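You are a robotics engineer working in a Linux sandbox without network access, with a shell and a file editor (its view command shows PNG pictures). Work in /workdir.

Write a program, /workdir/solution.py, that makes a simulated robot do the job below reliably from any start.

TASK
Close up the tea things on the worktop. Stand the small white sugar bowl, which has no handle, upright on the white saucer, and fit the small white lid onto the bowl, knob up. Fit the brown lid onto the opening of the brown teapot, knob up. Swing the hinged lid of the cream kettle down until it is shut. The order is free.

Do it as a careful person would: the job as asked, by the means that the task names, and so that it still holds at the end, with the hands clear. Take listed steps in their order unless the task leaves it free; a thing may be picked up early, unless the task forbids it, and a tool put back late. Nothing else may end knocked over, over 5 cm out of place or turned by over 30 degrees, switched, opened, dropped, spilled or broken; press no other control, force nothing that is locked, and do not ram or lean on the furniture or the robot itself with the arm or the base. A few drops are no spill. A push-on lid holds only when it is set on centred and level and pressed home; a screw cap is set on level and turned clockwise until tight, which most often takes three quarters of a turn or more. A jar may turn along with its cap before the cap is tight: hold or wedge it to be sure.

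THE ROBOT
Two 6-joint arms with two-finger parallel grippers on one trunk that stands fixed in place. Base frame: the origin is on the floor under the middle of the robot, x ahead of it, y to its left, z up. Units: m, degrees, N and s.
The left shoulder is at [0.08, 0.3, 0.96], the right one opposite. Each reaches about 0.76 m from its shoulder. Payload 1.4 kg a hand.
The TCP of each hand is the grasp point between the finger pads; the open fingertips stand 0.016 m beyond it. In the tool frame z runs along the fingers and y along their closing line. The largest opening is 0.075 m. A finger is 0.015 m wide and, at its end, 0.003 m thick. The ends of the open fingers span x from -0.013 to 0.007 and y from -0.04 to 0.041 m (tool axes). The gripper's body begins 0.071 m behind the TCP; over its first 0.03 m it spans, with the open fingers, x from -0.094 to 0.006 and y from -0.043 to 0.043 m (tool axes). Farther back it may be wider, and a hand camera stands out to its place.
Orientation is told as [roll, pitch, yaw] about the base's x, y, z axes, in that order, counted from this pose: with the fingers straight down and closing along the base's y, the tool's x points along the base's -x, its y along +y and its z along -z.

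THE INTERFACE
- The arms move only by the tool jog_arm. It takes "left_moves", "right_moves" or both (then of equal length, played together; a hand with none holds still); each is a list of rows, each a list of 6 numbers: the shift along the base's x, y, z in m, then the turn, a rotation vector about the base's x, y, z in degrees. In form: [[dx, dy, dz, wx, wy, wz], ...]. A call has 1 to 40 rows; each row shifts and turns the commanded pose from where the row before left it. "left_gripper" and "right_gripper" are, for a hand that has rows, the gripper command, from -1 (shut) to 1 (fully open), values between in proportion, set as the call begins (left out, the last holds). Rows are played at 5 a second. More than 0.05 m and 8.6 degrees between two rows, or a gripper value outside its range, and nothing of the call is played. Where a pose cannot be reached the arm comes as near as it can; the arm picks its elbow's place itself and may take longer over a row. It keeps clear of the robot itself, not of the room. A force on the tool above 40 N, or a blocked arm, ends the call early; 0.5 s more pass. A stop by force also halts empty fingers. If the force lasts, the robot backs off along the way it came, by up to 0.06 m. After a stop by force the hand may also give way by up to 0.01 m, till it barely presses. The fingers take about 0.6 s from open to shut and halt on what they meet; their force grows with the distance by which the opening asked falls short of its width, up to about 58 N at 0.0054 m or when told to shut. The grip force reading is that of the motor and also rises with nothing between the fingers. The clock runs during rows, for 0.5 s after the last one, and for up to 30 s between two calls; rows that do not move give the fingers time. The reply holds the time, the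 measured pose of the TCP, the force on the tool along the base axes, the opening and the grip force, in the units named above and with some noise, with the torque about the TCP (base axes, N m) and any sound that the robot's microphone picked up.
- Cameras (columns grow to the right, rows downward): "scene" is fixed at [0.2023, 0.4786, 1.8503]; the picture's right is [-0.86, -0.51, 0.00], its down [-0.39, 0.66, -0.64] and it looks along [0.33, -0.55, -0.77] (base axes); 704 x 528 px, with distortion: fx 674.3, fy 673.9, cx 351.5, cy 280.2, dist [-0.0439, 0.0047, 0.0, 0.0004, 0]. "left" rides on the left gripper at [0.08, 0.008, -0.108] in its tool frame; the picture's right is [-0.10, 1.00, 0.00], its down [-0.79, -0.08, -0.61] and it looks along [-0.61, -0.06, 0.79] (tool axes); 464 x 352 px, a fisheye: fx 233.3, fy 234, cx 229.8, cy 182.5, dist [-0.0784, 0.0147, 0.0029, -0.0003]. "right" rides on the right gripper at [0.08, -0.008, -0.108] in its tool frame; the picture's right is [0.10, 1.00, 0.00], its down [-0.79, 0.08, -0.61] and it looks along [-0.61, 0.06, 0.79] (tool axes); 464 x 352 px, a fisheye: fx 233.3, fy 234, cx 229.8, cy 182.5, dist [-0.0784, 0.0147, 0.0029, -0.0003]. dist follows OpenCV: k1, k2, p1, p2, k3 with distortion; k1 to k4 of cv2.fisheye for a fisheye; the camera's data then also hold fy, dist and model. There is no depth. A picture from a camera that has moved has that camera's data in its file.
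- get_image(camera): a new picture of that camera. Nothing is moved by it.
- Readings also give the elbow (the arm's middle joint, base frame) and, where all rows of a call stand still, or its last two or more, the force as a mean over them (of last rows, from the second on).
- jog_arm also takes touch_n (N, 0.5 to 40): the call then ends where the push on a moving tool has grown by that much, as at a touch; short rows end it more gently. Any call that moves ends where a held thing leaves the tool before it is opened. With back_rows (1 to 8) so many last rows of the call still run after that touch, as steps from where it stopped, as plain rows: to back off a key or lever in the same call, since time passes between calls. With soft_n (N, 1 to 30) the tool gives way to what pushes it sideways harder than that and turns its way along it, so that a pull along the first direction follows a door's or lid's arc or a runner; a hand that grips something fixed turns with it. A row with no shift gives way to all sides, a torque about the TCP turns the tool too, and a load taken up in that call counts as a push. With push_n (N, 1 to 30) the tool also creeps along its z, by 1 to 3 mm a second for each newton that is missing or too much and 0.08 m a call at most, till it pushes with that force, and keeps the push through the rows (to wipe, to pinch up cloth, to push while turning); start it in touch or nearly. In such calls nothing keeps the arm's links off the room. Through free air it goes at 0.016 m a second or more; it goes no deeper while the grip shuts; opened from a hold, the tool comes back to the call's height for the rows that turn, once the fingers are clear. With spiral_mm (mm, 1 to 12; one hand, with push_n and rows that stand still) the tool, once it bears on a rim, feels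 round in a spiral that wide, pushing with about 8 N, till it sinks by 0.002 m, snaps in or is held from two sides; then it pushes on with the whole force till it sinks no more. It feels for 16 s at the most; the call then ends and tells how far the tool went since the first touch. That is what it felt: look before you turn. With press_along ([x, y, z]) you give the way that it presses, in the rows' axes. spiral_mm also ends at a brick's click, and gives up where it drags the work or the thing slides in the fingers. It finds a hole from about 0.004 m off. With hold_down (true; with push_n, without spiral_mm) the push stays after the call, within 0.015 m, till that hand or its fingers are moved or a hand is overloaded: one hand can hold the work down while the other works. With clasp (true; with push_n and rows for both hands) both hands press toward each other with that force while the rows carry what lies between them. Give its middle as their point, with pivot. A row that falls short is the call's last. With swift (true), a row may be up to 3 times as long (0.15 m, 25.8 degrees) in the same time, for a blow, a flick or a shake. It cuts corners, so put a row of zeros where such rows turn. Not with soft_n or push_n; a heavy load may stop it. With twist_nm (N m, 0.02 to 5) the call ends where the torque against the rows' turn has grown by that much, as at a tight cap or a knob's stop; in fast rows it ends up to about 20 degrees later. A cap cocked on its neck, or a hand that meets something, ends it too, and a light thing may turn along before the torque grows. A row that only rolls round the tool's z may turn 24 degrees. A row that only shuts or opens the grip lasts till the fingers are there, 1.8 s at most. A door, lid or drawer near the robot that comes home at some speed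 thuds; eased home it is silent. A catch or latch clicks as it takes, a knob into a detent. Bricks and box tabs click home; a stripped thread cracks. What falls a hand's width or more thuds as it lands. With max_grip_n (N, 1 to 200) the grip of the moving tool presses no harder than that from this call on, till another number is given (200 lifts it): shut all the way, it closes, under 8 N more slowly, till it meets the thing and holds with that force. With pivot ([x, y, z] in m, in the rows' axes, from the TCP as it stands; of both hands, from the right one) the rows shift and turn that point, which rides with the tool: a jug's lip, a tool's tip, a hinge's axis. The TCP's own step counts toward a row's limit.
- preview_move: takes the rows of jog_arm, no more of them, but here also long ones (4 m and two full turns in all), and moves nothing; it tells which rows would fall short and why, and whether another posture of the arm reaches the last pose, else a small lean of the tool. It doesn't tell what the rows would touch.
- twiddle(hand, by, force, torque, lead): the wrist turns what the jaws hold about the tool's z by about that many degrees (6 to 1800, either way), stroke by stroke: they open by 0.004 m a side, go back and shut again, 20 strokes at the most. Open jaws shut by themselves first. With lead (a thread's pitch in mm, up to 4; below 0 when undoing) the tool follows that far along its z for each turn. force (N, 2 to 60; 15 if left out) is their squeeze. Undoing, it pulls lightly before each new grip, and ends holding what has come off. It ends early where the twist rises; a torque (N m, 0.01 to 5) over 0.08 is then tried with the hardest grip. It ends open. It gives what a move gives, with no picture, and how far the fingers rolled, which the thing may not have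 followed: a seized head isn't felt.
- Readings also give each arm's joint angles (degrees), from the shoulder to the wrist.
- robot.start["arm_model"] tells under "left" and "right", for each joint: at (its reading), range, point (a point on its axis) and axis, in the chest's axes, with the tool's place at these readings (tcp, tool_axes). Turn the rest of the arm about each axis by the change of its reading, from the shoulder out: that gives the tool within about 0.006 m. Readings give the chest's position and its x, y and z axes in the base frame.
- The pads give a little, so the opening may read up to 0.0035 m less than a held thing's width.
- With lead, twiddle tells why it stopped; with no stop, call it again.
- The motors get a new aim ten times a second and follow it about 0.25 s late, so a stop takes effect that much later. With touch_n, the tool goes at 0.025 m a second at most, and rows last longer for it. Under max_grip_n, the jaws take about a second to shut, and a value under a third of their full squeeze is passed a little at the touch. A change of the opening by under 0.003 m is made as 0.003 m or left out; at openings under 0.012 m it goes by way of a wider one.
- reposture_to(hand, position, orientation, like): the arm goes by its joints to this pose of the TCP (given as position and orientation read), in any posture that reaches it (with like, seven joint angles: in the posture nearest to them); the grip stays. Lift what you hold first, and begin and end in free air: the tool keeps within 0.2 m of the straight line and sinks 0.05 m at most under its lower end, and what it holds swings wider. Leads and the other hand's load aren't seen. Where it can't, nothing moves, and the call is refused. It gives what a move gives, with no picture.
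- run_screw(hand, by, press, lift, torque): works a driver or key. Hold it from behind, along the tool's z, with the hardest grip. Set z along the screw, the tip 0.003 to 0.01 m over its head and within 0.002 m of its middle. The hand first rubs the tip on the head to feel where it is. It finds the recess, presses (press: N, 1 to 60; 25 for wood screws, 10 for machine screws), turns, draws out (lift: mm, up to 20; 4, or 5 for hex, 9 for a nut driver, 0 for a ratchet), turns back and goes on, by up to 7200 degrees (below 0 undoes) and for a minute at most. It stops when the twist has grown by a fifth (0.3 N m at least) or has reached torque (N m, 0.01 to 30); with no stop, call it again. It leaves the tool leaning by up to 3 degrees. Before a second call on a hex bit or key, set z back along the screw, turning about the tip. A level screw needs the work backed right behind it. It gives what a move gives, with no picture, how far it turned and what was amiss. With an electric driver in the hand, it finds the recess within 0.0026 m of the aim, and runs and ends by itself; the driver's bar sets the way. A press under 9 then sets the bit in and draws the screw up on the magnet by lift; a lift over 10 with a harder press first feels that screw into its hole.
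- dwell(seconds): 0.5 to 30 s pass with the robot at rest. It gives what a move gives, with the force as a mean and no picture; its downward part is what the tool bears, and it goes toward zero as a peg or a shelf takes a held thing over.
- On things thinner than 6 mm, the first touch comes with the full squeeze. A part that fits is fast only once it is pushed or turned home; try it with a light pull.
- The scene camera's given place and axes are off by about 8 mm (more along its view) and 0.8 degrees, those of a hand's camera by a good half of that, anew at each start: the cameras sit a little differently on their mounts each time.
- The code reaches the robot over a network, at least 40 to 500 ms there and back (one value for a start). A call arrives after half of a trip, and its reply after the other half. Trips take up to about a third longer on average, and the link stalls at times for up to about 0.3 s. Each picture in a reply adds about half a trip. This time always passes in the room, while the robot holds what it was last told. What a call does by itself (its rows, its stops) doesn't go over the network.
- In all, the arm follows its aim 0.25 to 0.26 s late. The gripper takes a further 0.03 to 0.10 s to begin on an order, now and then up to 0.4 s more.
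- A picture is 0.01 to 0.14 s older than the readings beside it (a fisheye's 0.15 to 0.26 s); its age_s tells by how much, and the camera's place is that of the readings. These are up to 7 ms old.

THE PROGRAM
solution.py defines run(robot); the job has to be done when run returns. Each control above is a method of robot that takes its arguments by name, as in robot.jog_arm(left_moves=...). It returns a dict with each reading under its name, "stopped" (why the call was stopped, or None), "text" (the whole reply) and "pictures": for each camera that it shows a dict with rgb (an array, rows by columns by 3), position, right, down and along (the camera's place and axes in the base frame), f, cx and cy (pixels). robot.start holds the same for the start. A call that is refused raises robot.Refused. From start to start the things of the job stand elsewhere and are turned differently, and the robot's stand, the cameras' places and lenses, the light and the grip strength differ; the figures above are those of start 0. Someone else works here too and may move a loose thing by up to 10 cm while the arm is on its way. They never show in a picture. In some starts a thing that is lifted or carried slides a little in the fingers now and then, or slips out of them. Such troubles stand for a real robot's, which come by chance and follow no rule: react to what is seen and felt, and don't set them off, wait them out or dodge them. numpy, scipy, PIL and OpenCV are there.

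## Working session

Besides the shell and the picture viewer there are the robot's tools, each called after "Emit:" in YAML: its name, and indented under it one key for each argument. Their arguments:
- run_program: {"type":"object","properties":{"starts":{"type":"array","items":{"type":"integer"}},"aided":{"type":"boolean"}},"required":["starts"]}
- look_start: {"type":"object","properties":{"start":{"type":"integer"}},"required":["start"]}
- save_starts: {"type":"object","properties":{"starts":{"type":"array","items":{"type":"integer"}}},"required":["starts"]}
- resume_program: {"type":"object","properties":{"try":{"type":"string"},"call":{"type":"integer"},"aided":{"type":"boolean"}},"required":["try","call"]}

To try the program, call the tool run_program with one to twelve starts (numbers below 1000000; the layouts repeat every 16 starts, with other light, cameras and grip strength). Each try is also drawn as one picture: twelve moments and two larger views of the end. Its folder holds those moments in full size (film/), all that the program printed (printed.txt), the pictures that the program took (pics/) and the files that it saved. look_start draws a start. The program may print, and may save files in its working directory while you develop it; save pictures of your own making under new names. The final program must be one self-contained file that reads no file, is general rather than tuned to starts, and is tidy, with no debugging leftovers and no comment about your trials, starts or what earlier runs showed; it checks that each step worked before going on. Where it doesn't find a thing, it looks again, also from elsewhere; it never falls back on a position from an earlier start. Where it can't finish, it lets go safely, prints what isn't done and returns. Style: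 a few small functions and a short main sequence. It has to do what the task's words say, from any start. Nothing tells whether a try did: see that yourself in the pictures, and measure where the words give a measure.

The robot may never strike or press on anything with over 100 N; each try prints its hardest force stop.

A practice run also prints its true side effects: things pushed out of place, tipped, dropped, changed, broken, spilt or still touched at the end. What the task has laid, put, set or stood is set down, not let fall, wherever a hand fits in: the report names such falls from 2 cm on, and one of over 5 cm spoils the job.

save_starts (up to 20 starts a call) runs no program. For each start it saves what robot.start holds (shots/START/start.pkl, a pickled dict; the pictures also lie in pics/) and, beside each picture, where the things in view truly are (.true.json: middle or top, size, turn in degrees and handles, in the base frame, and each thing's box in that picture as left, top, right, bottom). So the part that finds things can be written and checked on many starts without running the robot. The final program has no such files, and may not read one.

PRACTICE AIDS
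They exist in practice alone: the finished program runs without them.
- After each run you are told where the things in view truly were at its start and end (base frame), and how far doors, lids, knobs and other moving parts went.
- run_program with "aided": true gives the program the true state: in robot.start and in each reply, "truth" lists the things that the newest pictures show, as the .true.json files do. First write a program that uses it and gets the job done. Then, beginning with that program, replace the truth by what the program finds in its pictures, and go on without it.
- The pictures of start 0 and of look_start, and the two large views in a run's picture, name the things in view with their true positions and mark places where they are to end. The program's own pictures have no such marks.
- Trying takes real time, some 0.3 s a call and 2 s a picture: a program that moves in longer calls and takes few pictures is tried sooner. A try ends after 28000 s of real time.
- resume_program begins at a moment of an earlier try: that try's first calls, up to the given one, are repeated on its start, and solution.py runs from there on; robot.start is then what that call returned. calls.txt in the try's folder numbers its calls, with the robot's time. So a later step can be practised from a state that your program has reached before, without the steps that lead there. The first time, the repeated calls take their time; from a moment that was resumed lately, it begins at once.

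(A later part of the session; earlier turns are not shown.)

View /workdir/v/m0.png

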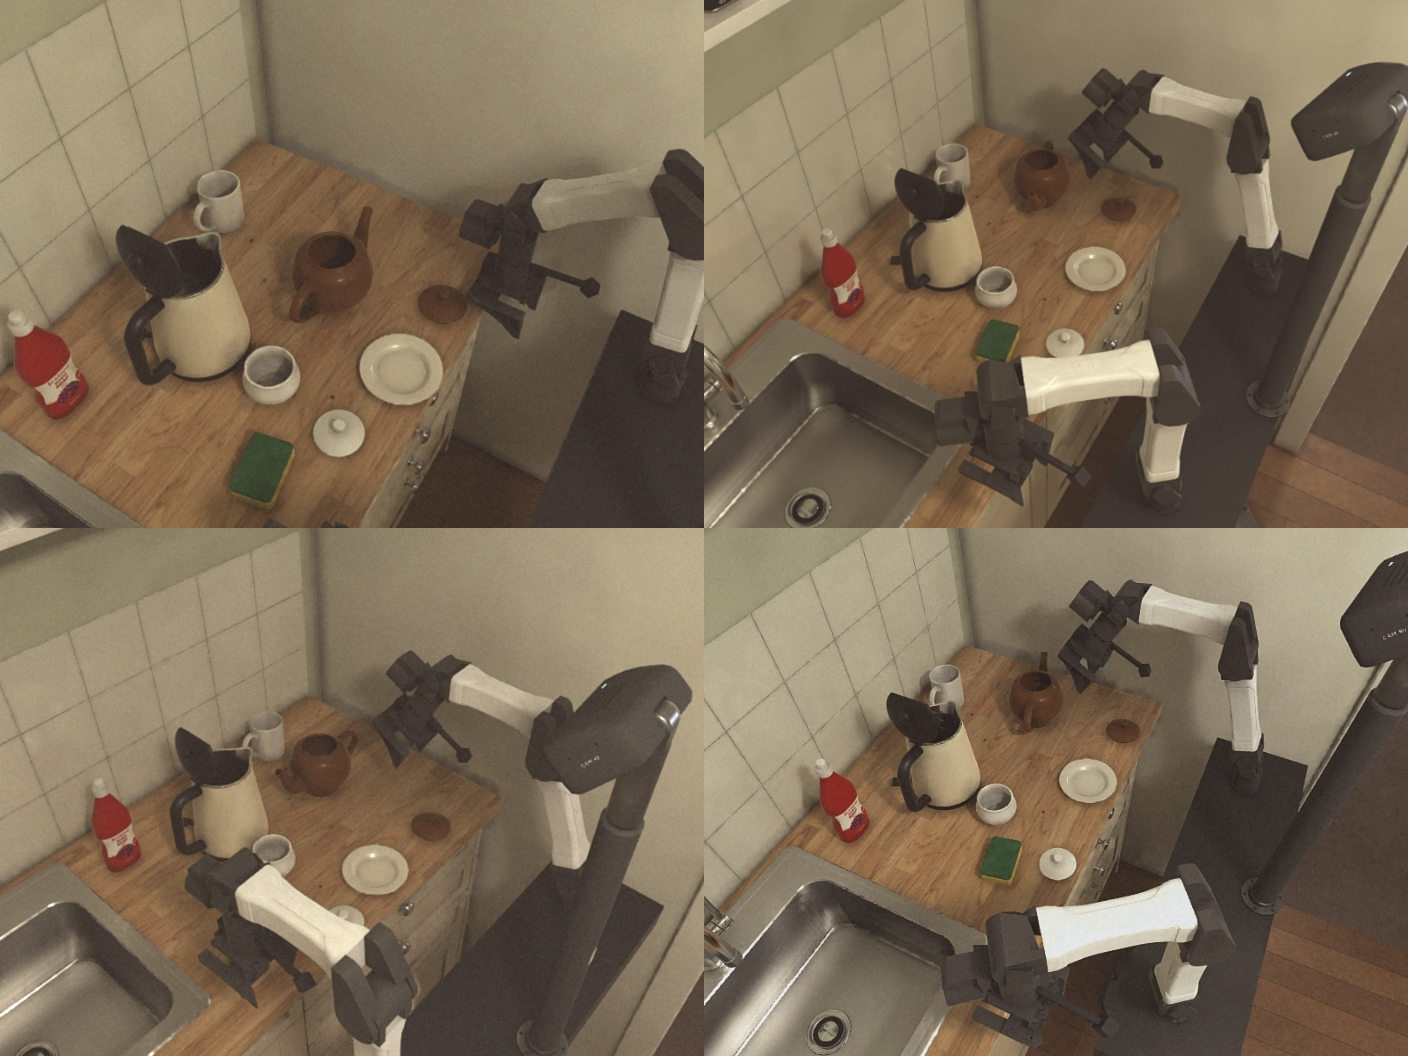

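View /workdir/v/m1.png

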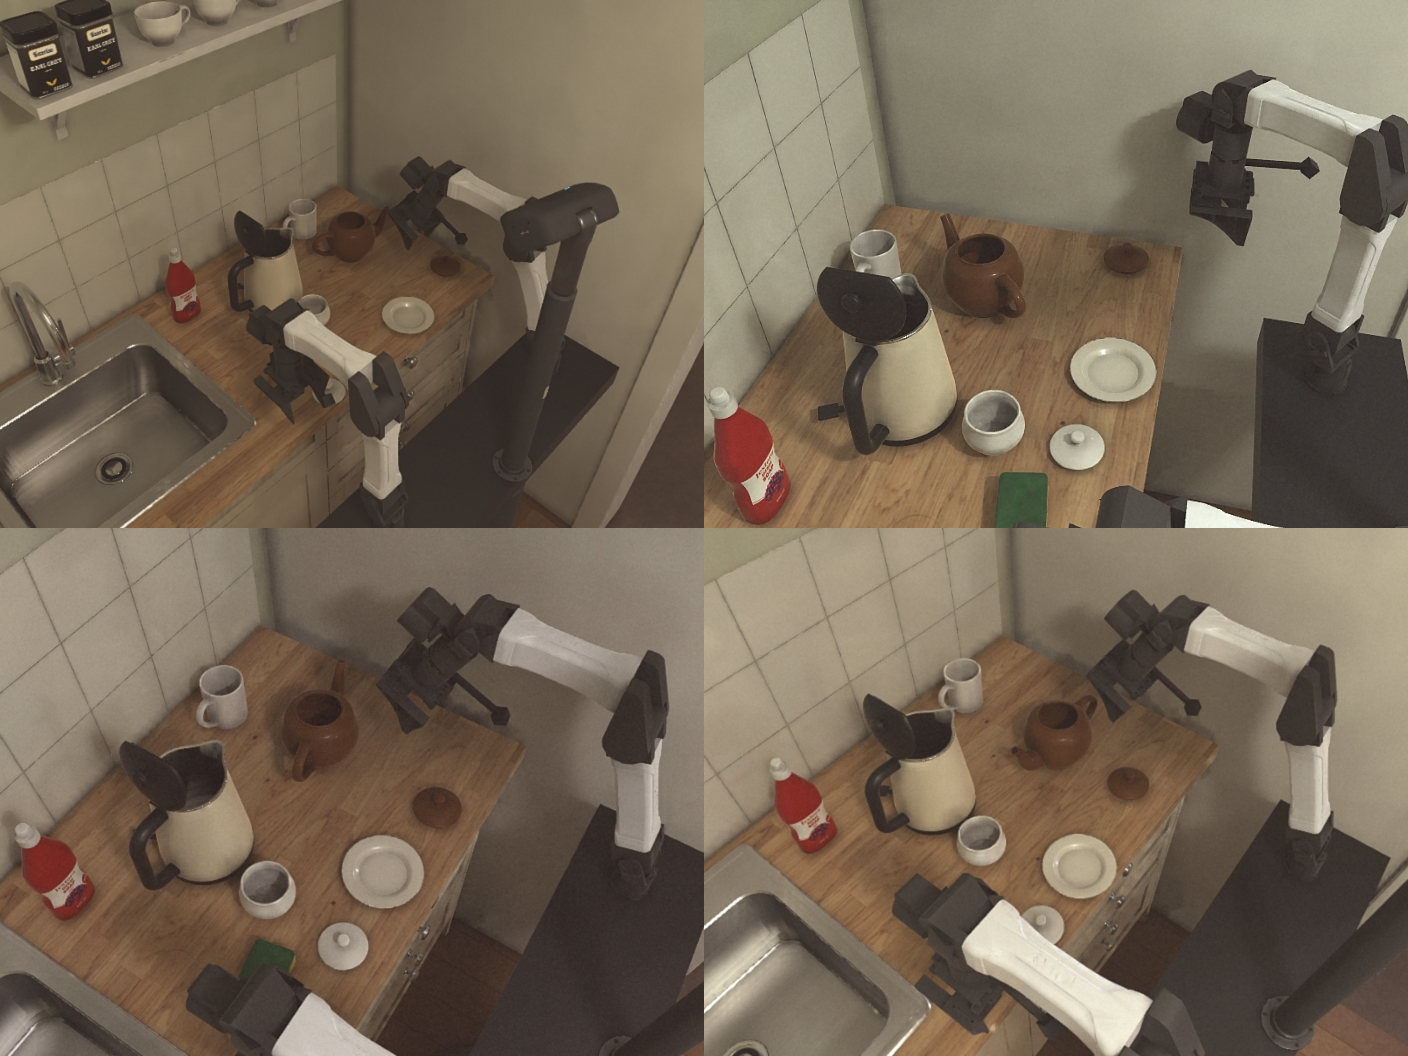

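View /workdir/v/m2.png

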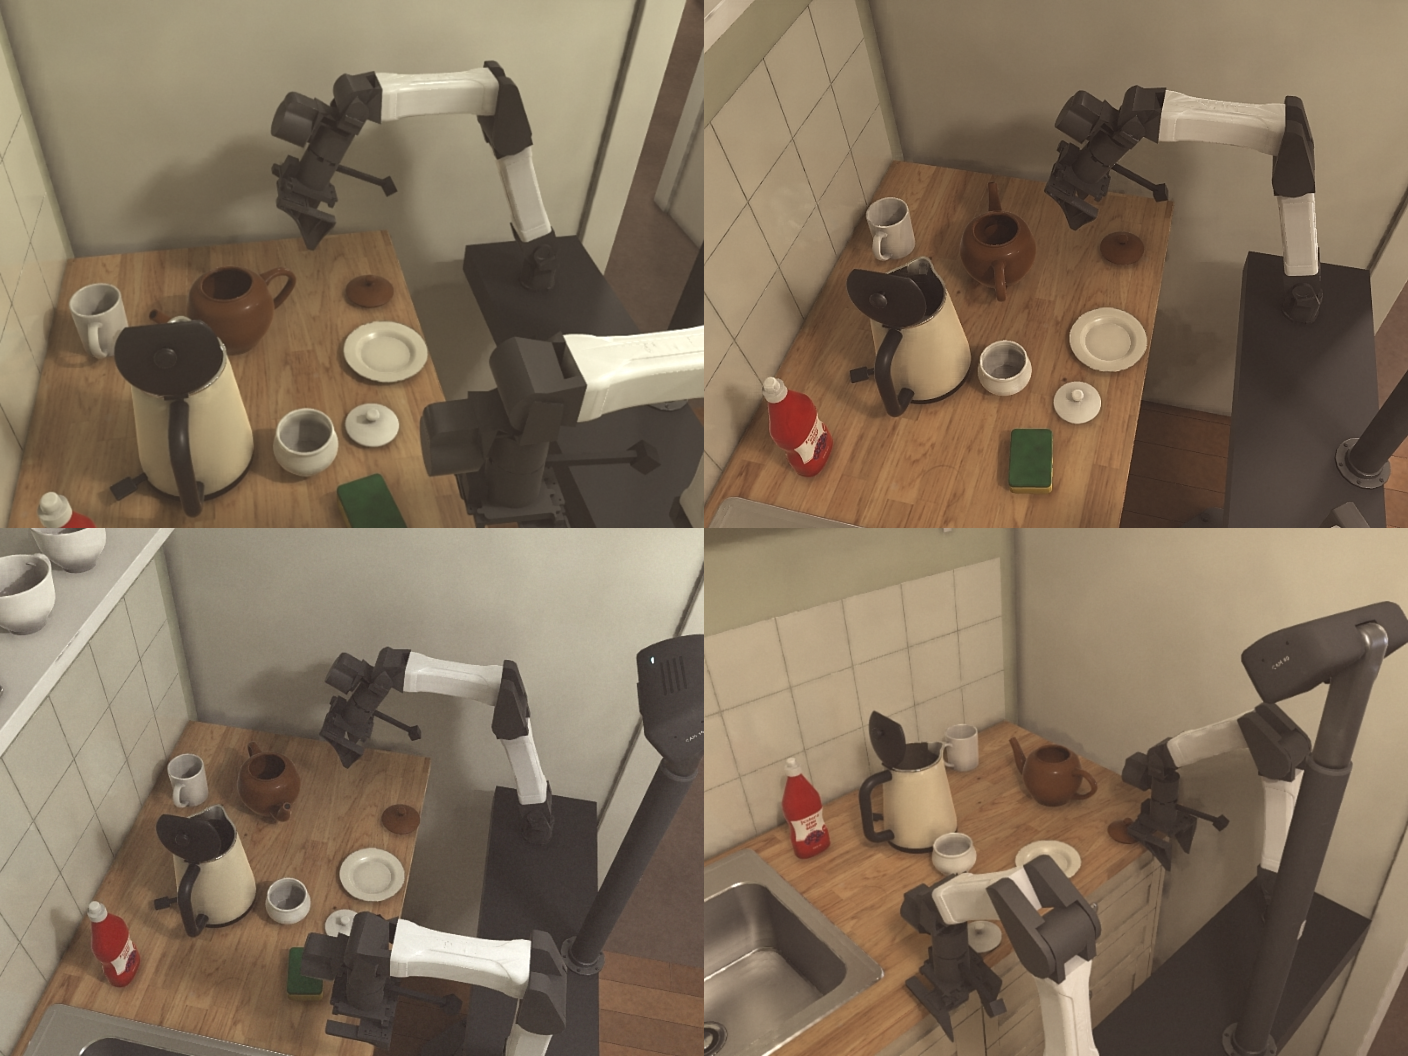

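View /workdir/v/m3.png

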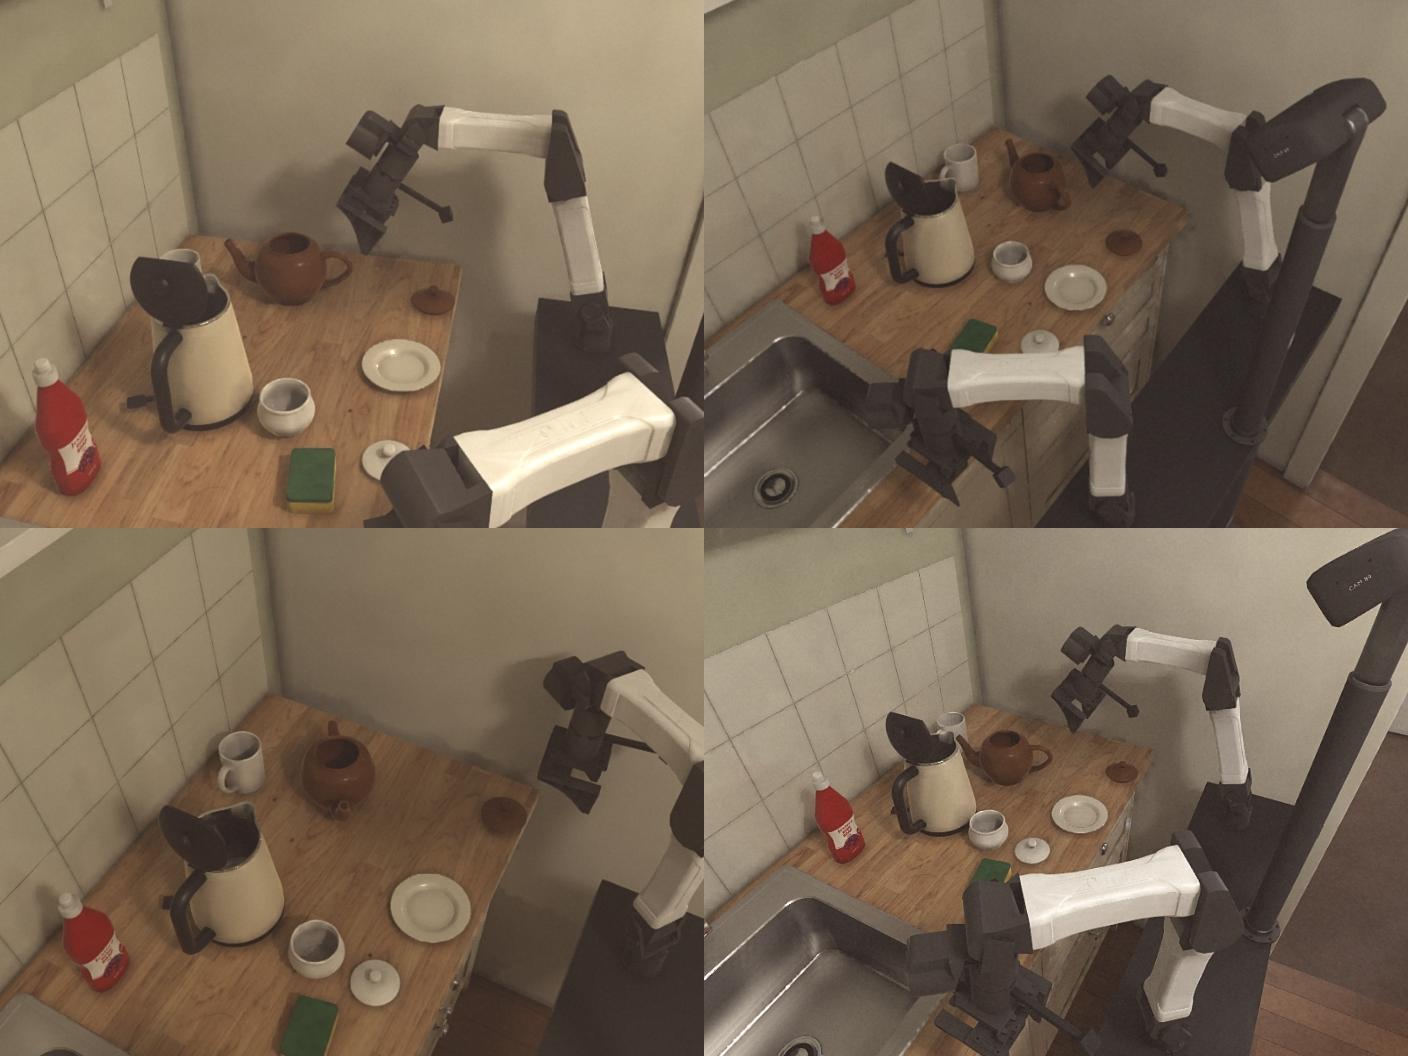

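```bash
cd /workdir; python3 -c "
import json,pickle
for i in range(20):
    t=json.load(open(f'shots/{i}/pics/000_scene.true.json'))['things']
    s=pickle.load(open(f'shots/{i}/start.pkl','rb'))
    p=s['pictures']['scene']
    print('---',i,p['position'],p['along'],p['f'],s['left_position'],s['right_position'],s['chest position'])
    for x in t:
        if 'drawer' in x['name'] or 'door' in x['name']: continue
        if x['name']=='kettle lid': print('  ',x['name'],x['centre'],x['handles'],x['axis'],x['pivot'],x['now'],x['shut_open'])
        elif x['name'] in('sugar bowl','saucer','sugar bowl lid','teapot lid','teapot'): print('  ',x['name'],x['centre'],x['size'],x['yaw'] if x['name']=='teapot' else '',x['foot_top_z'])
        else: print('  ',x['name'],x['centre'])
"
```

```text
--- 0 [0.2023 0.4786 1.8503] [ 0.3292 -0.5504 -0.7673] 674.3 [0.3024, 0.3021, 0.8865] [0.3085, -0.2999, 0.8847] [0.0, 0.0, 0.96]
   sugar bowl [0.6, 0.063, 0.942] [0.089, 0.089, 0.065]  [0.91, 0.975]
   saucer [0.439, -0.069, 0.919] [0.136, 0.136, 0.018]  [0.91, 0.928]
   sugar bowl lid [0.467, 0.079, 0.928] [0.078, 0.078, 0.036]  [0.91, 0.946]
   teapot lid [0.441, -0.226, 0.93] [0.086, 0.086, 0.04]  [0.91, 0.95]
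   teapot [0.62, -0.154, 0.969] [0.253, 0.14, 0.119] 90.0 [0.91, 1.029]
   kettle lid [0.749, 0.103, 1.166] [[0.75, 0.124, 1.186]] [-1.0, 0.0, 0.0] [0.75, 0.112, 1.109] 81.8 [0.0, 82.0]
   sponge [0.528, 0.19, 0.926]
--- 1 [-0.042   0.8992  2.0878] [ 0.3181 -0.5891 -0.7429] 711.5 [0.2366, 0.4632, 1.0346] [0.4961, -0.3015, 1.0361] [-0.0001, -0.0001, 0.96]
   sugar bowl [0.55, 0.08, 0.942] [0.089, 0.089, 0.065]  [0.91, 0.975]
   saucer [0.4, -0.098, 0.919] [0.136, 0.136, 0.018]  [0.91, 0.928]
   sugar bowl lid [0.361, 0.118, 0.928] [0.078, 0.078, 0.036]  [0.91, 0.946]
   teapot lid [0.443, -0.309, 0.93] [0.086, 0.086, 0.04]  [0.91, 0.95]
   teapot [0.632, -0.261, 0.969] [0.253, 0.14, 0.119] -71.0 [0.91, 1.029]
   kettle lid [0.699, 0.103, 1.166] [[0.7, 0.124, 1.186]] [-1.0, 0.0, 0.0] [0.7, 0.112, 1.109] 81.8 [0.0, 82.0]
   sponge [0.478, 0.19, 0.926]
   mug [0.85, -0.182, 0.957]
   kettle [0.7, 0.081, 1.008]
--- 2 [-0.2081  0.6755  2.0176] [ 0.4781 -0.5413 -0.6917] 711.5 [0.3041, 0.3002, 1.0327] [0.4972, -0.2988, 1.0363] [-0.0, 0.0001, 0.96]
   sugar bowl [0.562, 0.058, 0.942] [0.089, 0.089, 0.065]  [0.91, 0.975]
   saucer [0.4, -0.072, 0.919] [0.136, 0.136, 0.018]  [0.91, 0.928]
   sugar bowl lid [0.361, 0.067, 0.928] [0.078, 0.078, 0.036]  [0.91, 0.946]
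   teapot lid [0.393, -0.251, 0.93] [0.086, 0.086, 0.04]  [0.91, 0.95]
   teapot [0.674, -0.196, 0.969] [0.253, 0.14, 0.119] -92.0 [0.91, 1.029]
   kettle lid [0.699, 0.103, 1.166] [[0.7, 0.124, 1.186]] [-1.0, 0.0, 0.0] [0.7, 0.112, 1.109] 81.8 [0.0, 82.0]
   sponge [0.478, 0.19, 0.926]
   mug [0.85, -0.182, 0.957]
   kettle [0.7, 0.081, 1.008]
--- 3 [0.1287 0.665  1.8697] [ 0.2547 -0.552  -0.794 ] 527.3 [0.2372, 0.4628, 1.0343] [0.4959, -0.2986, 1.0359] [0.0, 0.0, 0.9601]
   sugar bowl [0.55, 0.08, 0.942] [0.089, 0.089, 0.065]  [0.91, 0.975]
   saucer [0.401, -0.092, 0.919] [0.136, 0.136, 0.018]  [0.91, 0.928]
   sugar bowl lid [0.371, 0.143, 0.928] [0.078, 0.078, 0.036]  [0.91, 0.946]
   teapot lid [0.386, -0.287, 0.93] [0.086, 0.086, 0.04]  [0.91, 0.95]
   teapot [0.615, -0.253, 0.969] [0.253, 0.14, 0.119] 106.0 [0.91, 1.029]
   kettle lid [0.699, 0.103, 1.166] [[0.7, 0.124, 1.186]] [-1.0, 0.0, 0.0] [0.7, 0.112, 1.109] 81.8 [0.0, 82.0]
   sponge [0.478, 0.19, 0.926]
   mug [0.85, -0.182, 0.957]
   kettle [0.7, 0.081, 1.008]
--- 4 [-0.401   0.8887  2.2488] [ 0.5177 -0.5272 -0.6738] 711.5 [0.3059, 0.2977, 1.0291] [0.498, -0.2989, 1.036] [0.0001, -0.0, 0.9601]
   sugar bowl [0.56, 0.038, 0.942] [0.089, 0.089, 0.065]  [0.91, 0.975]
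   saucer [0.394, -0.146, 0.919] [0.136, 0.136, 0.018]  [0.91, 0.928]
   sugar bowl lid [0.365, 0.173, 0.928] [0.078, 0.078, 0.036]  [0.91, 0.946]
   teapot lid [0.449, -0.37, 0.93] [0.086, 0.086, 0.04]  [0.91, 0.95]
   teapot [0.686, -0.235, 0.969] [0.253, 0.14, 0.119] 75.0 [0.91, 1.029]
   kettle lid [0.699, 0.103, 1.166] [[0.7, 0.124, 1.186]] [-1.0, 0.0, 0.0] [0.7, 0.112, 1.109] 81.8 [0.0, 82.0]
   sponge [0.478, 0.19, 0.926]
   mug [0.85, -0.182, 0.957]
   kettle [0.7, 0.081, 1.008]
--- 5 [0.3233 0.5756 1.7562] [ 0.1775 -0.7388 -0.6501] 711.5 [0.3024, 0.2998, 1.033] [0.2364, -0.4625, 1.0345] [-0.0, 0.0001, 0.9601]
   sugar bowl [0.55, -0.02, 0.942] [0.089, 0.089, 0.065]  [0.91, 0.975]
   saucer [0.405, -0.185, 0.919] [0.136, 0.136, 0.018]  [0.91, 0.928]
   sugar bowl lid [0.43, -0.03, 0.928] [0.078, 0.078, 0.036]  [0.91, 0.946]
   teapot lid [0.429, -0.471, 0.93] [0.086, 0.086, 0.04]  [0.91, 0.95]
   teapot [0.657, -0.306, 0.969] [0.253, 0.14, 0.119] 139.0 [0.91, 1.029]
   kettle lid [0.699, 0.003, 1.166] [[0.7, 0.024, 1.186]] [-1.0, 0.0, 0.0] [0.7, 0.012, 1.109] 81.8 [0.0, 82.0]
   sponge [0.478, 0.09, 0.926]
--- 6 [0.1869 0.4197 1.9202] [ 0.2925 -0.4711 -0.8322] 694.3 [0.306, 0.2983, 1.0334] [0.4967, -0.2995, 1.0346] [-0.0002, -0.0001, 0.9599]
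   sugar bowl [0.55, 0.08, 0.942] [0.089, 0.089, 0.065]  [0.91, 0.975]
   saucer [0.42, -0.06, 0.919] [0.136, 0.136, 0.018]  [0.91, 0.928]
   sugar bowl lid [0.406, 0.084, 0.928] [0.078, 0.078, 0.036]  [0.91, 0.946]
   teapot lid [0.405, -0.222, 0.93] [0.086, 0.086, 0.04]  [0.91, 0.95]
   teapot [0.652, -0.227, 0.969] [0.253, 0.14, 0.119] 104.0 [0.91, 1.029]
   kettle lid [0.699, 0.103, 1.166] [[0.7, 0.124, 1.186]] [-1.0, 0.0, 0.0] [0.7, 0.112, 1.109] 81.8 [0.0, 82.0]
   sponge [0.478, 0.19, 0.926]
   mug [0.85, -0.182, 0.957]
   kettle [0.7, 0.081, 1.008]
--- 7 [0.0996 0.4587 1.843 ] [ 0.3617 -0.4805 -0.7989] 579.2 [0.3053, 0.3001, 1.0332] [0.4967, -0.2993, 1.0363] [-0.0001, 0.0001, 0.96]
   sugar bowl [0.55, 0.08, 0.942] [0.089, 0.089, 0.065]  [0.91, 0.975]
   saucer [0.387, -0.002, 0.919] [0.136, 0.136, 0.018]  [0.91, 0.928]
   sugar bowl lid [0.369, 0.134, 0.928] [0.078, 0.078, 0.036]  [0.91, 0.946]
   teapot lid [0.424, -0.222, 0.93] [0.086, 0.086, 0.04]  [0.91, 0.95]
   teapot [0.59, -0.197, 0.969] [0.253, 0.14, 0.119] -94.0 [0.91, 1.029]
   kettle lid [0.699, 0.103, 1.166] [[0.7, 0.124, 1.186]] [-1.0, 0.0, 0.0] [0.7, 0.112, 1.109] 81.8 [0.0, 82.0]
   sponge [0.478, 0.19, 0.926]
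   mug [0.85, -0.182, 0.957]
   kettle [0.7, 0.081, 1.008]
--- 8 [0.5948 0.6766 1.7465] [-0.1266 -0.745  -0.6549] 711.5 [0.3082, 0.2991, 1.0332] [0.4971, -0.2963, 1.0363] [0.0, 0.0001, 0.9599]
   sugar bowl [0.55, 0.08, 0.942] [0.089, 0.089, 0.065]  [0.91, 0.975]
   saucer [0.401, -0.1, 0.919] [0.136, 0.136, 0.018]  [0.91, 0.928]
   sugar bowl lid [0.449, 0.04, 0.928] [0.078, 0.078, 0.036]  [0.91, 0.946]
   teapot lid [0.399, -0.254, 0.93] [0.086, 0.086, 0.04]  [0.91, 0.95]
   teapot [0.645, -0.182, 0.969] [0.253, 0.14, 0.119] -154.0 [0.91, 1.029]
   kettle lid [0.699, 0.103, 1.166] [[0.7, 0.124, 1.186]] [-1.0, 0.0, 0.0] [0.7, 0.112, 1.109] 81.8 [0.0, 82.0]
   sponge [0.478, 0.19, 0.926]
   mug [0.85, -0.182, 0.957]
   kettle [0.7, 0.081, 1.008]
--- 9 [0.3327 0.5943 1.9513] [ 0.1478 -0.6112 -0.7776] 711.5 [0.2368, 0.4637, 1.0348] [0.4922, -0.2996, 1.0344] [0.0, -0.0001, 0.9601]
   sugar bowl [0.557, 0.001, 0.942] [0.089, 0.089, 0.065]  [0.91, 0.975]
   saucer [0.402, -0.112, 0.919] [0.136, 0.136, 0.018]  [0.91, 0.928]
   sugar bowl lid [0.43, 0.02, 0.928] [0.078, 0.078, 0.036]  [0.91, 0.946]
   teapot lid [0.413, -0.332, 0.93] [0.086, 0.086, 0.04]  [0.91, 0.95]
   teapot [0.633, -0.236, 0.969] [0.253, 0.14, 0.119] 109.0 [0.91, 1.029]
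   kettle lid [0.699, 0.053, 1.166] [[0.7, 0.074, 1.186]] [-1.0, 0.0, 0.0] [0.7, 0.062, 1.109] 81.8 [0.0, 82.0]
   mug [0.85, -0.232, 0.957]
   kettle [0.7, 0.031, 1.008]
   sponge [0.478, 0.14, 0.926]
--- 10 [0.2765 0.806  2.1371] [ 0.132  -0.6365 -0.7599] 711.5 [0.3055, 0.2997, 1.0322] [0.4969, -0.2991, 1.0357] [0.0001, 0.0, 0.9602]
   sugar bowl [0.548, 0.057, 0.942] [0.089, 0.089, 0.065]  [0.91, 0.975]
   saucer [0.401, -0.062, 0.919] [0.136, 0.136, 0.018]  [0.91, 0.928]
   sugar bowl lid [0.43, 0.07, 0.928] [0.078, 0.078, 0.036]  [0.91, 0.946]
   teapot lid [0.368, -0.227, 0.93] [0.086, 0.086, 0.04]  [0.91, 0.95]
   teapot [0.665, -0.217, 0.969] [0.253, 0.14, 0.119] -54.0 [0.91, 1.029]
   kettle lid [0.699, 0.103, 1.166] [[0.7, 0.124, 1.186]] [-1.0, 0.0, 0.0] [0.7, 0.112, 1.109] 81.8 [0.0, 82.0]
   sponge [0.478, 0.19, 0.926]
   mug [0.85, -0.182, 0.957]
   kettle [0.7, 0.081, 1.008]
--- 11 [-0.2764  0.7308  1.8255] [ 0.5546 -0.5925 -0.5842] 683.3 [0.306, 0.2971, 0.8857] [0.3085, -0.3006, 0.8845] [0.0001, 0.0, 0.9599]
   sugar bowl [0.6, 0.08, 0.942] [0.089, 0.089, 0.065]  [0.91, 0.975]
   saucer [0.47, -0.06, 0.919] [0.136, 0.136, 0.018]  [0.91, 0.928]
   sugar bowl lid [0.415, 0.177, 0.928] [0.078, 0.078, 0.036]  [0.91, 0.946]
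   teapot lid [0.42, -0.259, 0.93] [0.086, 0.086, 0.04]  [0.91, 0.95]
   teapot [0.644, -0.254, 0.969] [0.253, 0.14, 0.119] -174.0 [0.91, 1.029]
   kettle lid [0.749, 0.103, 1.166] [[0.75, 0.124, 1.186]] [-1.0, 0.0, 0.0] [0.75, 0.112, 1.109] 81.8 [0.0, 82.0]
   sponge [0.528, 0.19, 0.926]
--- 12 [0.2551 0.8353 1.7362] [ 0.1887 -0.8065 -0.5602] 711.5 [0.2385, 0.4612, 1.0341] [0.4957, -0.2995, 1.0354] [-0.0001, 0.0001, 0.9601]
   sugar bowl [0.55, 0.08, 0.942] [0.089, 0.089, 0.065]  [0.91, 0.975]
   saucer [0.397, -0.087, 0.919] [0.136, 0.136, 0.018]  [0.91, 0.928]
   sugar bowl lid [0.379, 0.124, 0.928] [0.078, 0.078, 0.036]  [0.91, 0.946]
   teapot lid [0.37, -0.292, 0.93] [0.086, 0.086, 0.04]  [0.91, 0.95]
   teapot [0.653, -0.269, 0.969] [0.253, 0.14, 0.119] -173.0 [0.91, 1.029]
   kettle lid [0.699, 0.103, 1.166] [[0.7, 0.124, 1.186]] [-1.0, 0.0, 0.0] [0.7, 0.112, 1.109] 81.8 [0.0, 82.0]
   sponge [0.478, 0.19, 0.926]
   mug [0.85, -0.182, 0.957]
   kettle [0.7, 0.081, 1.008]
--- 13 [-0.1957  0.8098  2.07  ] [ 0.4111 -0.5542 -0.7238] 711.5 [0.2365, 0.463, 1.0345] [0.4943, -0.2969, 1.0344] [-0.0001, 0.0001, 0.9598]
   sugar bowl [0.546, -0.02, 0.942] [0.089, 0.089, 0.065]  [0.91, 0.975]
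   saucer [0.401, -0.06, 0.919] [0.136, 0.136, 0.018]  [0.91, 0.928]
   sugar bowl lid [0.37, 0.111, 0.928] [0.078, 0.078, 0.036]  [0.91, 0.946]
   teapot lid [0.394, -0.245, 0.93] [0.086, 0.086, 0.04]  [0.91, 0.95]
   teapot [0.655, -0.258, 0.969] [0.253, 0.14, 0.119] 164.0 [0.91, 1.029]
   kettle lid [0.699, 0.103, 1.166] [[0.7, 0.124, 1.186]] [-1.0, 0.0, 0.0] [0.7, 0.112, 1.109] 81.8 [0.0, 82.0]
   sponge [0.478, 0.19, 0.926]
   mug [0.85, -0.182, 0.957]
   kettle [0.7, 0.081, 1.008]
--- 14 [0.2125 0.4115 1.9533] [ 0.2912 -0.5518 -0.7815] 711.5 [0.3119, 0.3007, 1.0328] [0.2365, -0.4632, 1.0347] [-0.0, 0.0, 0.9599]
   sugar bowl [0.531, -0.024, 0.942] [0.089, 0.089, 0.065]  [0.91, 0.975]
   saucer [0.408, -0.194, 0.919] [0.136, 0.136, 0.018]  [0.91, 0.928]
   sugar bowl lid [0.43, -0.03, 0.928] [0.078, 0.078, 0.036]  [0.91, 0.946]
   teapot lid [0.369, -0.443, 0.93] [0.086, 0.086, 0.04]  [0.91, 0.95]
   teapot [0.668, -0.348, 0.969] [0.253, 0.14, 0.119] -56.0 [0.91, 1.029]
   kettle lid [0.699, 0.003, 1.166] [[0.7, 0.024, 1.186]] [-1.0, 0.0, 0.0] [0.7, 0.012, 1.109] 81.8 [0.0, 82.0]
   sponge [0.478, 0.09, 0.926]
--- 15 [0.0504 0.7156 1.7042] [ 0.3359 -0.6637 -0.6684] 476.2 [0.2349, 0.4605, 1.0348] [0.496, -0.2996, 1.036] [0.0, -0.0, 0.96]
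   sugar bowl [0.55, 0.08, 0.942] [0.089, 0.089, 0.065]  [0.91, 0.975]
   saucer [0.4, -0.086, 0.919] [0.136, 0.136, 0.018]  [0.91, 0.928]
   sugar bowl lid [0.446, 0.067, 0.928] [0.078, 0.078, 0.036]  [0.91, 0.946]
   teapot lid [0.371, -0.291, 0.93] [0.086, 0.086, 0.04]  [0.91, 0.95]
   teapot [0.646, -0.153, 0.969] [0.253, 0.14, 0.119] -161.0 [0.91, 1.029]
   kettle lid [0.699, 0.103, 1.166] [[0.7, 0.124, 1.186]] [-1.0, 0.0, 0.0] [0.7, 0.112, 1.109] 81.8 [0.0, 82.0]
   mug [0.85, -0.182, 0.957]
   sponge [0.478, 0.19, 0.926]
   kettle [0.7, 0.081, 1.008]
--- 16 [0.3628 0.4953 1.8778] [ 0.175  -0.5512 -0.8158] 680.4 [0.3026, 0.2982, 0.8866] [0.3088, -0.2999, 0.8848] [-0.0001, 0.0001, 0.9599]
   sugar bowl [0.6, 0.063, 0.942] [0.089, 0.089, 0.065]  [0.91, 0.975]
   saucer [0.439, -0.069, 0.919] [0.136, 0.136, 0.018]  [0.91, 0.928]
   sugar bowl lid [0.467, 0.079, 0.928] [0.078, 0.078, 0.036]  [0.91, 0.946]
   teapot lid [0.441, -0.226, 0.93] [0.086, 0.086, 0.04]  [0.91, 0.95]
   teapot [0.62, -0.154, 0.969] [0.253, 0.14, 0.119] 90.0 [0.91, 1.029]
   kettle lid [0.749, 0.103, 1.166] [[0.75, 0.124, 1.186]] [-1.0, 0.0, 0.0] [0.75, 0.112, 1.109] 81.8 [0.0, 82.0]
   sponge [0.528, 0.19, 0.926]
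--- 17 [-0.0184  0.5748  1.8788] [ 0.3855 -0.494  -0.7793] 514.1 [0.2368, 0.463, 1.0346] [0.4963, -0.3016, 1.0361] [0.0, 0.0001, 0.9602]
   sugar bowl [0.55, 0.08, 0.942] [0.089, 0.089, 0.065]  [0.91, 0.975]
   saucer [0.4, -0.098, 0.919] [0.136, 0.136, 0.018]  [0.91, 0.928]
   sugar bowl lid [0.361, 0.118, 0.928] [0.078, 0.078, 0.036]  [0.91, 0.946]
   teapot lid [0.443, -0.309, 0.93] [0.086, 0.086, 0.04]  [0.91, 0.95]
   teapot [0.632, -0.261, 0.969] [0.253, 0.14, 0.119] -71.0 [0.91, 1.029]
   kettle lid [0.699, 0.103, 1.166] [[0.7, 0.124, 1.186]] [-1.0, 0.0, 0.0] [0.7, 0.112, 1.109] 81.8 [0.0, 82.0]
   sponge [0.478, 0.19, 0.926]
   mug [0.85, -0.182, 0.957]
   kettle [0.7, 0.081, 1.008]
--- 18 [0.582 0.707 1.712] [-0.1564 -0.7713 -0.617 ] 711.5 [0.305, 0.3004, 1.0327] [0.4971, -0.2971, 1.0362] [-0.0001, 0.0, 0.96]
   sugar bowl [0.562, 0.058, 0.942] [0.089, 0.089, 0.065]  [0.91, 0.975]
   saucer [0.4, -0.072, 0.919] [0.136, 0.136, 0.018]  [0.91, 0.928]
   sugar bowl lid [0.361, 0.067, 0.928] [0.078, 0.078, 0.036]  [0.91, 0.946]
   teapot lid [0.393, -0.251, 0.93] [0.086, 0.086, 0.04]  [0.91, 0.95]
   teapot [0.674, -0.196, 0.969] [0.253, 0.14, 0.119] -92.0 [0.91, 1.029]
   kettle lid [0.699, 0.103, 1.166] [[0.7, 0.124, 1.186]] [-1.0, 0.0, 0.0] [0.7, 0.112, 1.109] 81.8 [0.0, 82.0]
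   sponge [0.478, 0.19, 0.926]
   mug [0.85, -0.182, 0.957]
   kettle [0.7, 0.081, 1.008]
--- 19 [0.0802 0.6472 1.8617] [ 0.2926 -0.5494 -0.7827] 519.7 [0.2386, 0.4614, 1.0341] [0.4961, -0.2984, 1.036] [0.0001, 0.0, 0.96]
   sugar bowl [0.55, 0.08, 0.942] [0.089, 0.089, 0.065]  [0.91, 0.975]
   saucer [0.401, -0.092, 0.919] [0.136, 0.136, 0.018]  [0.91, 0.928]
   sugar bowl lid [0.371, 0.143, 0.928] [0.078, 0.078, 0.036]  [0.91, 0.946]
   teapot lid [0.386, -0.287, 0.93] [0.086, 0.086, 0.04]  [0.91, 0.95]
   teapot [0.615, -0.253, 0.969] [0.253, 0.14, 0.119] 106.0 [0.91, 1.029]
   kettle lid [0.699, 0.103, 1.166] [[0.7, 0.124, 1.186]] [-1.0, 0.0, 0.0] [0.7, 0.112, 1.109] 81.8 [0.0, 82.0]
   sponge [0.478, 0.19, 0.926]
   mug [0.85, -0.182, 0.957]
   kettle [0.7, 0.081, 1.008]
```

```bash
cd /workdir; cat > kin.py <<'EOF'
import numpy as np, pickle
from scipy.spatial.transform import Rotation as Rot
from scipy.optimize import least_squares
R0=np.diag([-1.,1,-1])
def rpy2R(rpy): return Rot.from_euler('xyz',rpy,degrees=True).as_matrix()@R0
def R2rpy(R): return Rot.from_matrix(R@R0.T).as_euler('xyz',degrees=True)
class Arm:
    def __init__(s,start,side):
        m=start['arm_model'][side]; s.idx=[0,1,3,4,5,6]
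        s.at=np.array(m['at'])[s.idx]; s.rng=np.array(m['range'])[s.idx]
        c=np.array(start['chest position'])
        s.pt=np.array(m['point'])[s.idx]+c; s.ax=np.array(m['axis'])[s.idx]; s.ax/=np.linalg.norm(s.ax,axis=1)[:,None]
        s.tcp=np.array(m['tcp'])+c; s.R=Rot.from_matrix(np.array(m['tool_axes']).T).as_matrix()
    def fk(s,q,full=False):
        R=np.eye(3);t=np.zeros(3);P=[];A=[]
        for i in range(6):
            P.append(R@s.pt[i]+t);A.append(R@s.ax[i])
            r=Rot.from_rotvec(s.ax[i]*np.radians(q[i]-s.at[i])).as_matrix()
            t=t+R@(s.pt[i]-r@s.pt[i]);R=R@r
        if full: return R@s.tcp+t,R@s.R,np.array(P),np.array(A)
        return R@s.tcp+t,R@s.R
    def ik(s,p,R,q0=None):
        q=np.array(s.at if q0 is None else q0,float)
        for it in range(100):
            a,b,P,A=s.fk(q,True)
            e=np.r_[p-a,0.2*Rot.from_matrix(R@b.T).as_rotvec()]
            if np.linalg.norm(e)<1e-5: break
            J=np.vstack([np.cross(A,a-P).T,0.2*A.T])
            d=np.degrees(np.linalg.solve(J.T@J+1e-4*np.eye(6),J.T@e))
            d*=min(1,15/np.abs(d).max())
            q=np.clip(q+d,s.rng[:,0],s.rng[:,1])
        return q,np.linalg.norm(e)
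def hand(pitch,yaw,roll=0):
    return Rot.from_euler('z',yaw,degrees=True).as_matrix()@Rot.from_euler('x',roll,degrees=True).as_matrix()@Rot.from_euler('y',-pitch,degrees=True).as_matrix()@R0
EOF
python3 -c "
from kin import *
import json
np.set_printoptions(precision=1,suppress=True,linewidth=150)
for i in range(16):
    s=pickle.load(open(f'shots/{i}/start.pkl','rb'))
    T={x['name']:x for x in json.load(open(f'shots/{i}/pics/000_scene.true.json'))['things']}
    print(i,s['left_orientation'],s['right_orientation'],s['left_joint angles'],s['right_joint angles'])
    for name,z in (('teapot',1.06),('teapot',1.10),('sugar bowl',0.97)):
      for side in (['right'] if name=='teapot' else ['left','right']):
        A=Arm(s,side); p=np.r_[T[name]['centre'][:2],z]
        yaw=np.degrees(np.arctan2(p[1]-A.pt[0][1],p[0]-A.pt[0][0]))
        for pitch in range(0,90,2):
            q,e=A.ik(p,hand(pitch,yaw),[0,50,60,0,90,0])
            if e<1e-3: break
        print('    ',name,z,side,pitch,q,end='')
    print()
"
```

```text
0 [0.2, 0.8, 0.0] [0.4, -0.8, 0.0] [-0.3, 7.9, 0.0, 118.1, 54.8, 90.2, -0.3] [-0.2, 7.9, 0.0, 118.3, 53.1, 89.6, -0.2]
     teapot 1.06 right 46 [14.6 47.6 27.7 58.7 90.   0. ]     teapot 1.1 right 52 [14.6 43.  29.9 55.1 90.   0. ]     sugar bowl 0.97 left 38 [23.7 54.6 32.1 55.2 90.  -0. ]     sugar bowl 0.97 right 50 [33.9 62.9 22.9 44.2 90.   0. ]
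1 [0.5, 0.1, 0.2] [-0.5, -28.8, 0.3] [-36.2, 1.4, 0.0, 90.8, 87.6, 90.5, -36.0] [0.0, 21.0, 0.0, 68.7, 61.6, 90.3, -0.3]
     teapot 1.06 right 44 [ 3.9 54.  13.7 68.2 90.  -0. ]     teapot 1.1 right 50 [ 3.9 47.5 19.7 62.7 90.  -0. ]     sugar bowl 0.97 left 26 [24.2 55.9 25.1 72.9 90.  -0. ]     sugar bowl 0.97 right 44 [37.8 57.8 29.2 49.  90.  -0. ]
2 [-0.4, 0.4, 0.0] [-0.4, -28.9, 0.6] [-0.2, 4.9, 0.0, 87.5, 88.0, 89.6, -0.3] [0.3, 21.0, 0.0, 68.6, 61.4, 90.3, -0.3]
     teapot 1.06 right 54 [ 9.6 53.4 22.1 50.5 90.  -0. ]     teapot 1.1 right 60 [ 9.6 47.5 27.9 44.6 90.  -0. ]     sugar bowl 0.97 left 30 [25.7 58.  22.5 69.6 90.   0. ]     sugar bowl 0.97 right 42 [35.5 65.1 13.7 59.2 90.  -0. ]
3 [0.5, -0.1, 0.2] [-0.4, -28.7, 0.6] [-36.2, 1.4, 0.0, 90.8, 87.5, 90.4, -36.0] [0.3, 21.0, 0.0, 68.7, 61.7, 90.3, -0.3]
     teapot 1.06 right 42 [ 4.8 45.7 28.6 63.6 90.   0. ]     teapot 1.1 right 48 [ 4.8 41.7 29.4 60.9 90.   0. ]     sugar bowl 0.97 left 26 [24.2 55.9 25.3 72.8 90.  -0. ]     sugar bowl 0.97 right 44 [37.8 57.7 29.4 48.9 90.   0. ]
4 [-0.4, -0.1, -0.6] [-0.6, -29.1, 0.6] [0.3, 4.7, 0.0, 88.5, 86.8, 89.6, -0.3] [0.3, 21.1, 0.0, 68.7, 61.2, 90.4, -0.3]
     teapot 1.06 right 56 [ 5.9 50.9 28.4 44.7 90.   0. ]     teapot 1.1 right 60 [ 5.9 54.9 13.7 51.2 90.   0. ]     sugar bowl 0.97 left 32 [27.7 55.7 27.6 64.7 90.   0. ]     sugar bowl 0.97 right 40 [34.1 58.3 26.  55.6 90.  -0. ]
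5 [-0.5, 0.7, -0.1] [-0.4, 0.1, -0.4] [-0.2, 4.9, 0.0, 87.5, 88.4, 89.5, -0.3] [-36.2, 1.4, 0.0, 90.8, 87.7, 90.3, -35.8]
     teapot 1.06 right 50 [-0.6 47.2 31.  51.8 90.  -0. ]     teapot 1.1 right 54 [-0.6 52.2 13.8 59.9 90.  -0. ]     sugar bowl 0.97 left 36 [33.1 58.2 24.4 61.4 90.   0. ]     sugar bowl 0.97 right 32 [29.7 55.7 27.6 64.7 90.  -0. ]
6 [-0.3, -0.4, -0.6] [0.2, -28.6, 0.2] [0.2, 4.7, 0.0, 87.4, 87.5, 89.7, -0.3] [-0.1, 21.2, 0.0, 68.6, 61.6, 89.7, -0.2]
     teapot 1.06 right 50 [ 7.  47.  31.4 51.6 90.  -0. ]     teapot 1.1 right 54 [ 7.  52.2 13.7 60.  90.  -0. ]     sugar bowl 0.97 left 26 [24.2 56.  24.9 73.1 90.   0. ]     sugar bowl 0.97 right 44 [37.8 57.9 28.9 49.1 90.  -0. ]
7 [-0.3, 0.0, 0.0] [-0.6, -28.8, 0.6] [-0.3, 4.8, 0.0, 87.4, 87.7, 89.7, -0.2] [0.3, 21.0, 0.0, 68.7, 61.5, 90.4, -0.2]
     teapot 1.06 right 38 [11.  48.9 20.4 72.7 90.  -0. ]     teapot 1.1 right 44 [11.  45.8 18.8 71.4 90.   0. ]     sugar bowl 0.97 left 26 [24.2 56.  25.  73.  90.   0. ]     sugar bowl 0.97 right 44 [37.8 57.8 29.2 49.  90.   0. ]
8 [0.1, -0.8, -0.5] [0.3, -28.9, 0.7] [0.3, 4.8, 0.0, 87.3, 87.1, 90.1, -0.2] [0.3, 21.1, 0.0, 68.5, 61.5, 89.6, -0.3]
     teapot 1.06 right 50 [11.4 47.  31.3 51.7 90.  -0. ]     teapot 1.1 right 54 [11.4 52.2 13.8 60.  90.  -0. ]     sugar bowl 0.97 left 26 [24.2 55.9 25.2 72.9 90.  -0. ]     sugar bowl 0.97 right 44 [37.8 57.7 29.4 48.9 90.  -0. ]
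9 [0.7, 0.0, 0.2] [-0.5, -27.6, 0.6] [-36.2, 1.3, 0.0, 90.7, 87.5, 90.6, -36.0] [0.2, 21.1, 0.0, 68.6, 62.6, 90.4, -0.3]
     teapot 1.06 right 46 [ 6.4 45.9 30.7 57.3 90.  -0. ]     teapot 1.1 right 52 [ 6.4 41.6 32.4 54.  90.  -0. ]     sugar bowl 0.97 left 34 [31.  63.2 13.7 68.9 90.  -0. ]     sugar bowl 0.97 right 36 [31.2 54.7 31.2 58.1 90.  -0. ]
10 [-0.1, 0.1, -0.3] [-0.5, -28.7, 0.6] [0.1, 4.9, 0.0, 87.6, 87.6, 89.9, -0.2] [0.3, 21.1, 0.0, 68.6, 61.6, 90.3, -0.3]
     teapot 1.06 right 52 [ 7.8 50.3 26.6 51.1 90.  -0. ]     teapot 1.1 right 58 [ 7.8 45.2 30.6 46.2 90.  -0. ]     sugar bowl 0.97 left 28 [26.5 54.7 28.1 69.2 90.   0. ]     sugar bowl 0.97 right 40 [36.2 59.5 23.9 56.7 90.  -0. ]
11 [-0.3, -0.1, -0.7] [0.3, -0.7, 0.0] [0.5, 7.9, 0.0, 118.2, 53.8, 89.7, -0.2] [-0.3, 7.9, 0.0, 118.2, 53.2, 89.7, -0.3]
     teapot 1.06 right 48 [ 4.5 45.8 32.2 54.  90.   0. ]     teapot 1.1 right 52 [ 4.5 51.3 13.8 62.9 90.   0. ]     sugar bowl 0.97 left 36 [22.2 56.2 28.2 59.6 90.  -0. ]     sugar bowl 0.97 right 52 [35.1 64.6 20.7 42.7 90.   0. ]
12 [0.0, -0.4, 0.2] [-0.4, -28.6, 0.5] [-36.1, 1.4, 0.0, 90.7, 87.6, 89.8, -35.9] [0.2, 21.0, 0.0, 68.7, 61.7, 90.3, -0.2]
     teapot 1.06 right 48 [ 3.  55.2 14.  62.7 90.   0. ]     teapot 1.1 right 54 [ 3.  47.4 23.3 55.4 90.   0. ]     sugar bowl 0.97 left 26 [24.2 55.9 25.2 72.9 90.  -0. ]     sugar bowl 0.97 right 44 [37.8 57.7 29.4 48.9 90.   0. ]
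13 [0.6, 0.1, 0.3] [0.2, -28.1, 0.5] [-36.2, 1.3, 0.0, 90.8, 87.6, 90.5, -35.9] [0.3, 21.1, 0.0, 68.6, 62.1, 89.7, -0.2]
     teapot 1.06 right 50 [ 4.  46.9 31.5 51.6 90.   0. ]     teapot 1.1 right 54 [ 4.  52.2 13.8 60.  90.   0. ]     sugar bowl 0.97 left 36 [33.4 55.5 29.6 58.9 90.  -0. ]     sugar bowl 0.97 right 32 [29.9 53.2 32.3 62.5 90.   0. ]
14 [-0.4, -1.7, 0.1] [-0.6, 0.1, -0.6] [-0.3, 4.7, 0.0, 87.3, 86.2, 89.6, -0.3] [-36.2, 1.4, 0.0, 90.8, 87.6, 90.5, -35.6]
     teapot 1.06 right 52 [-4.5 49.9 27.3 50.7 90.  -0. ]     teapot 1.1 right 58 [-4.5 44.9 31.  46.  90.  -0. ]     sugar bowl 0.97 left 34 [34.5 54.4 30.8 60.8 90.   0. ]     sugar bowl 0.97 right 28 [30.4 55.6 26.4 70.  90.  -0. ]
15 [0.0, 0.4, 0.5] [-0.5, -28.7, 0.5] [-36.2, 1.3, 0.0, 90.8, 88.3, 90.2, -35.7] [0.2, 21.0, 0.0, 68.7, 61.6, 90.3, -0.3]
     teapot 1.06 right 50 [14.1 55.5 15.  59.6 90.   0. ]     teapot 1.1 right 56 [14.1 47.7 24.2 52.1 90.   0. ]     sugar bowl 0.97 left 26 [24.2 55.9 25.2 72.9 90.  -0. ]     sugar bowl 0.97 right 44 [37.8 57.7 29.4 48.9 90.   0. ]
```

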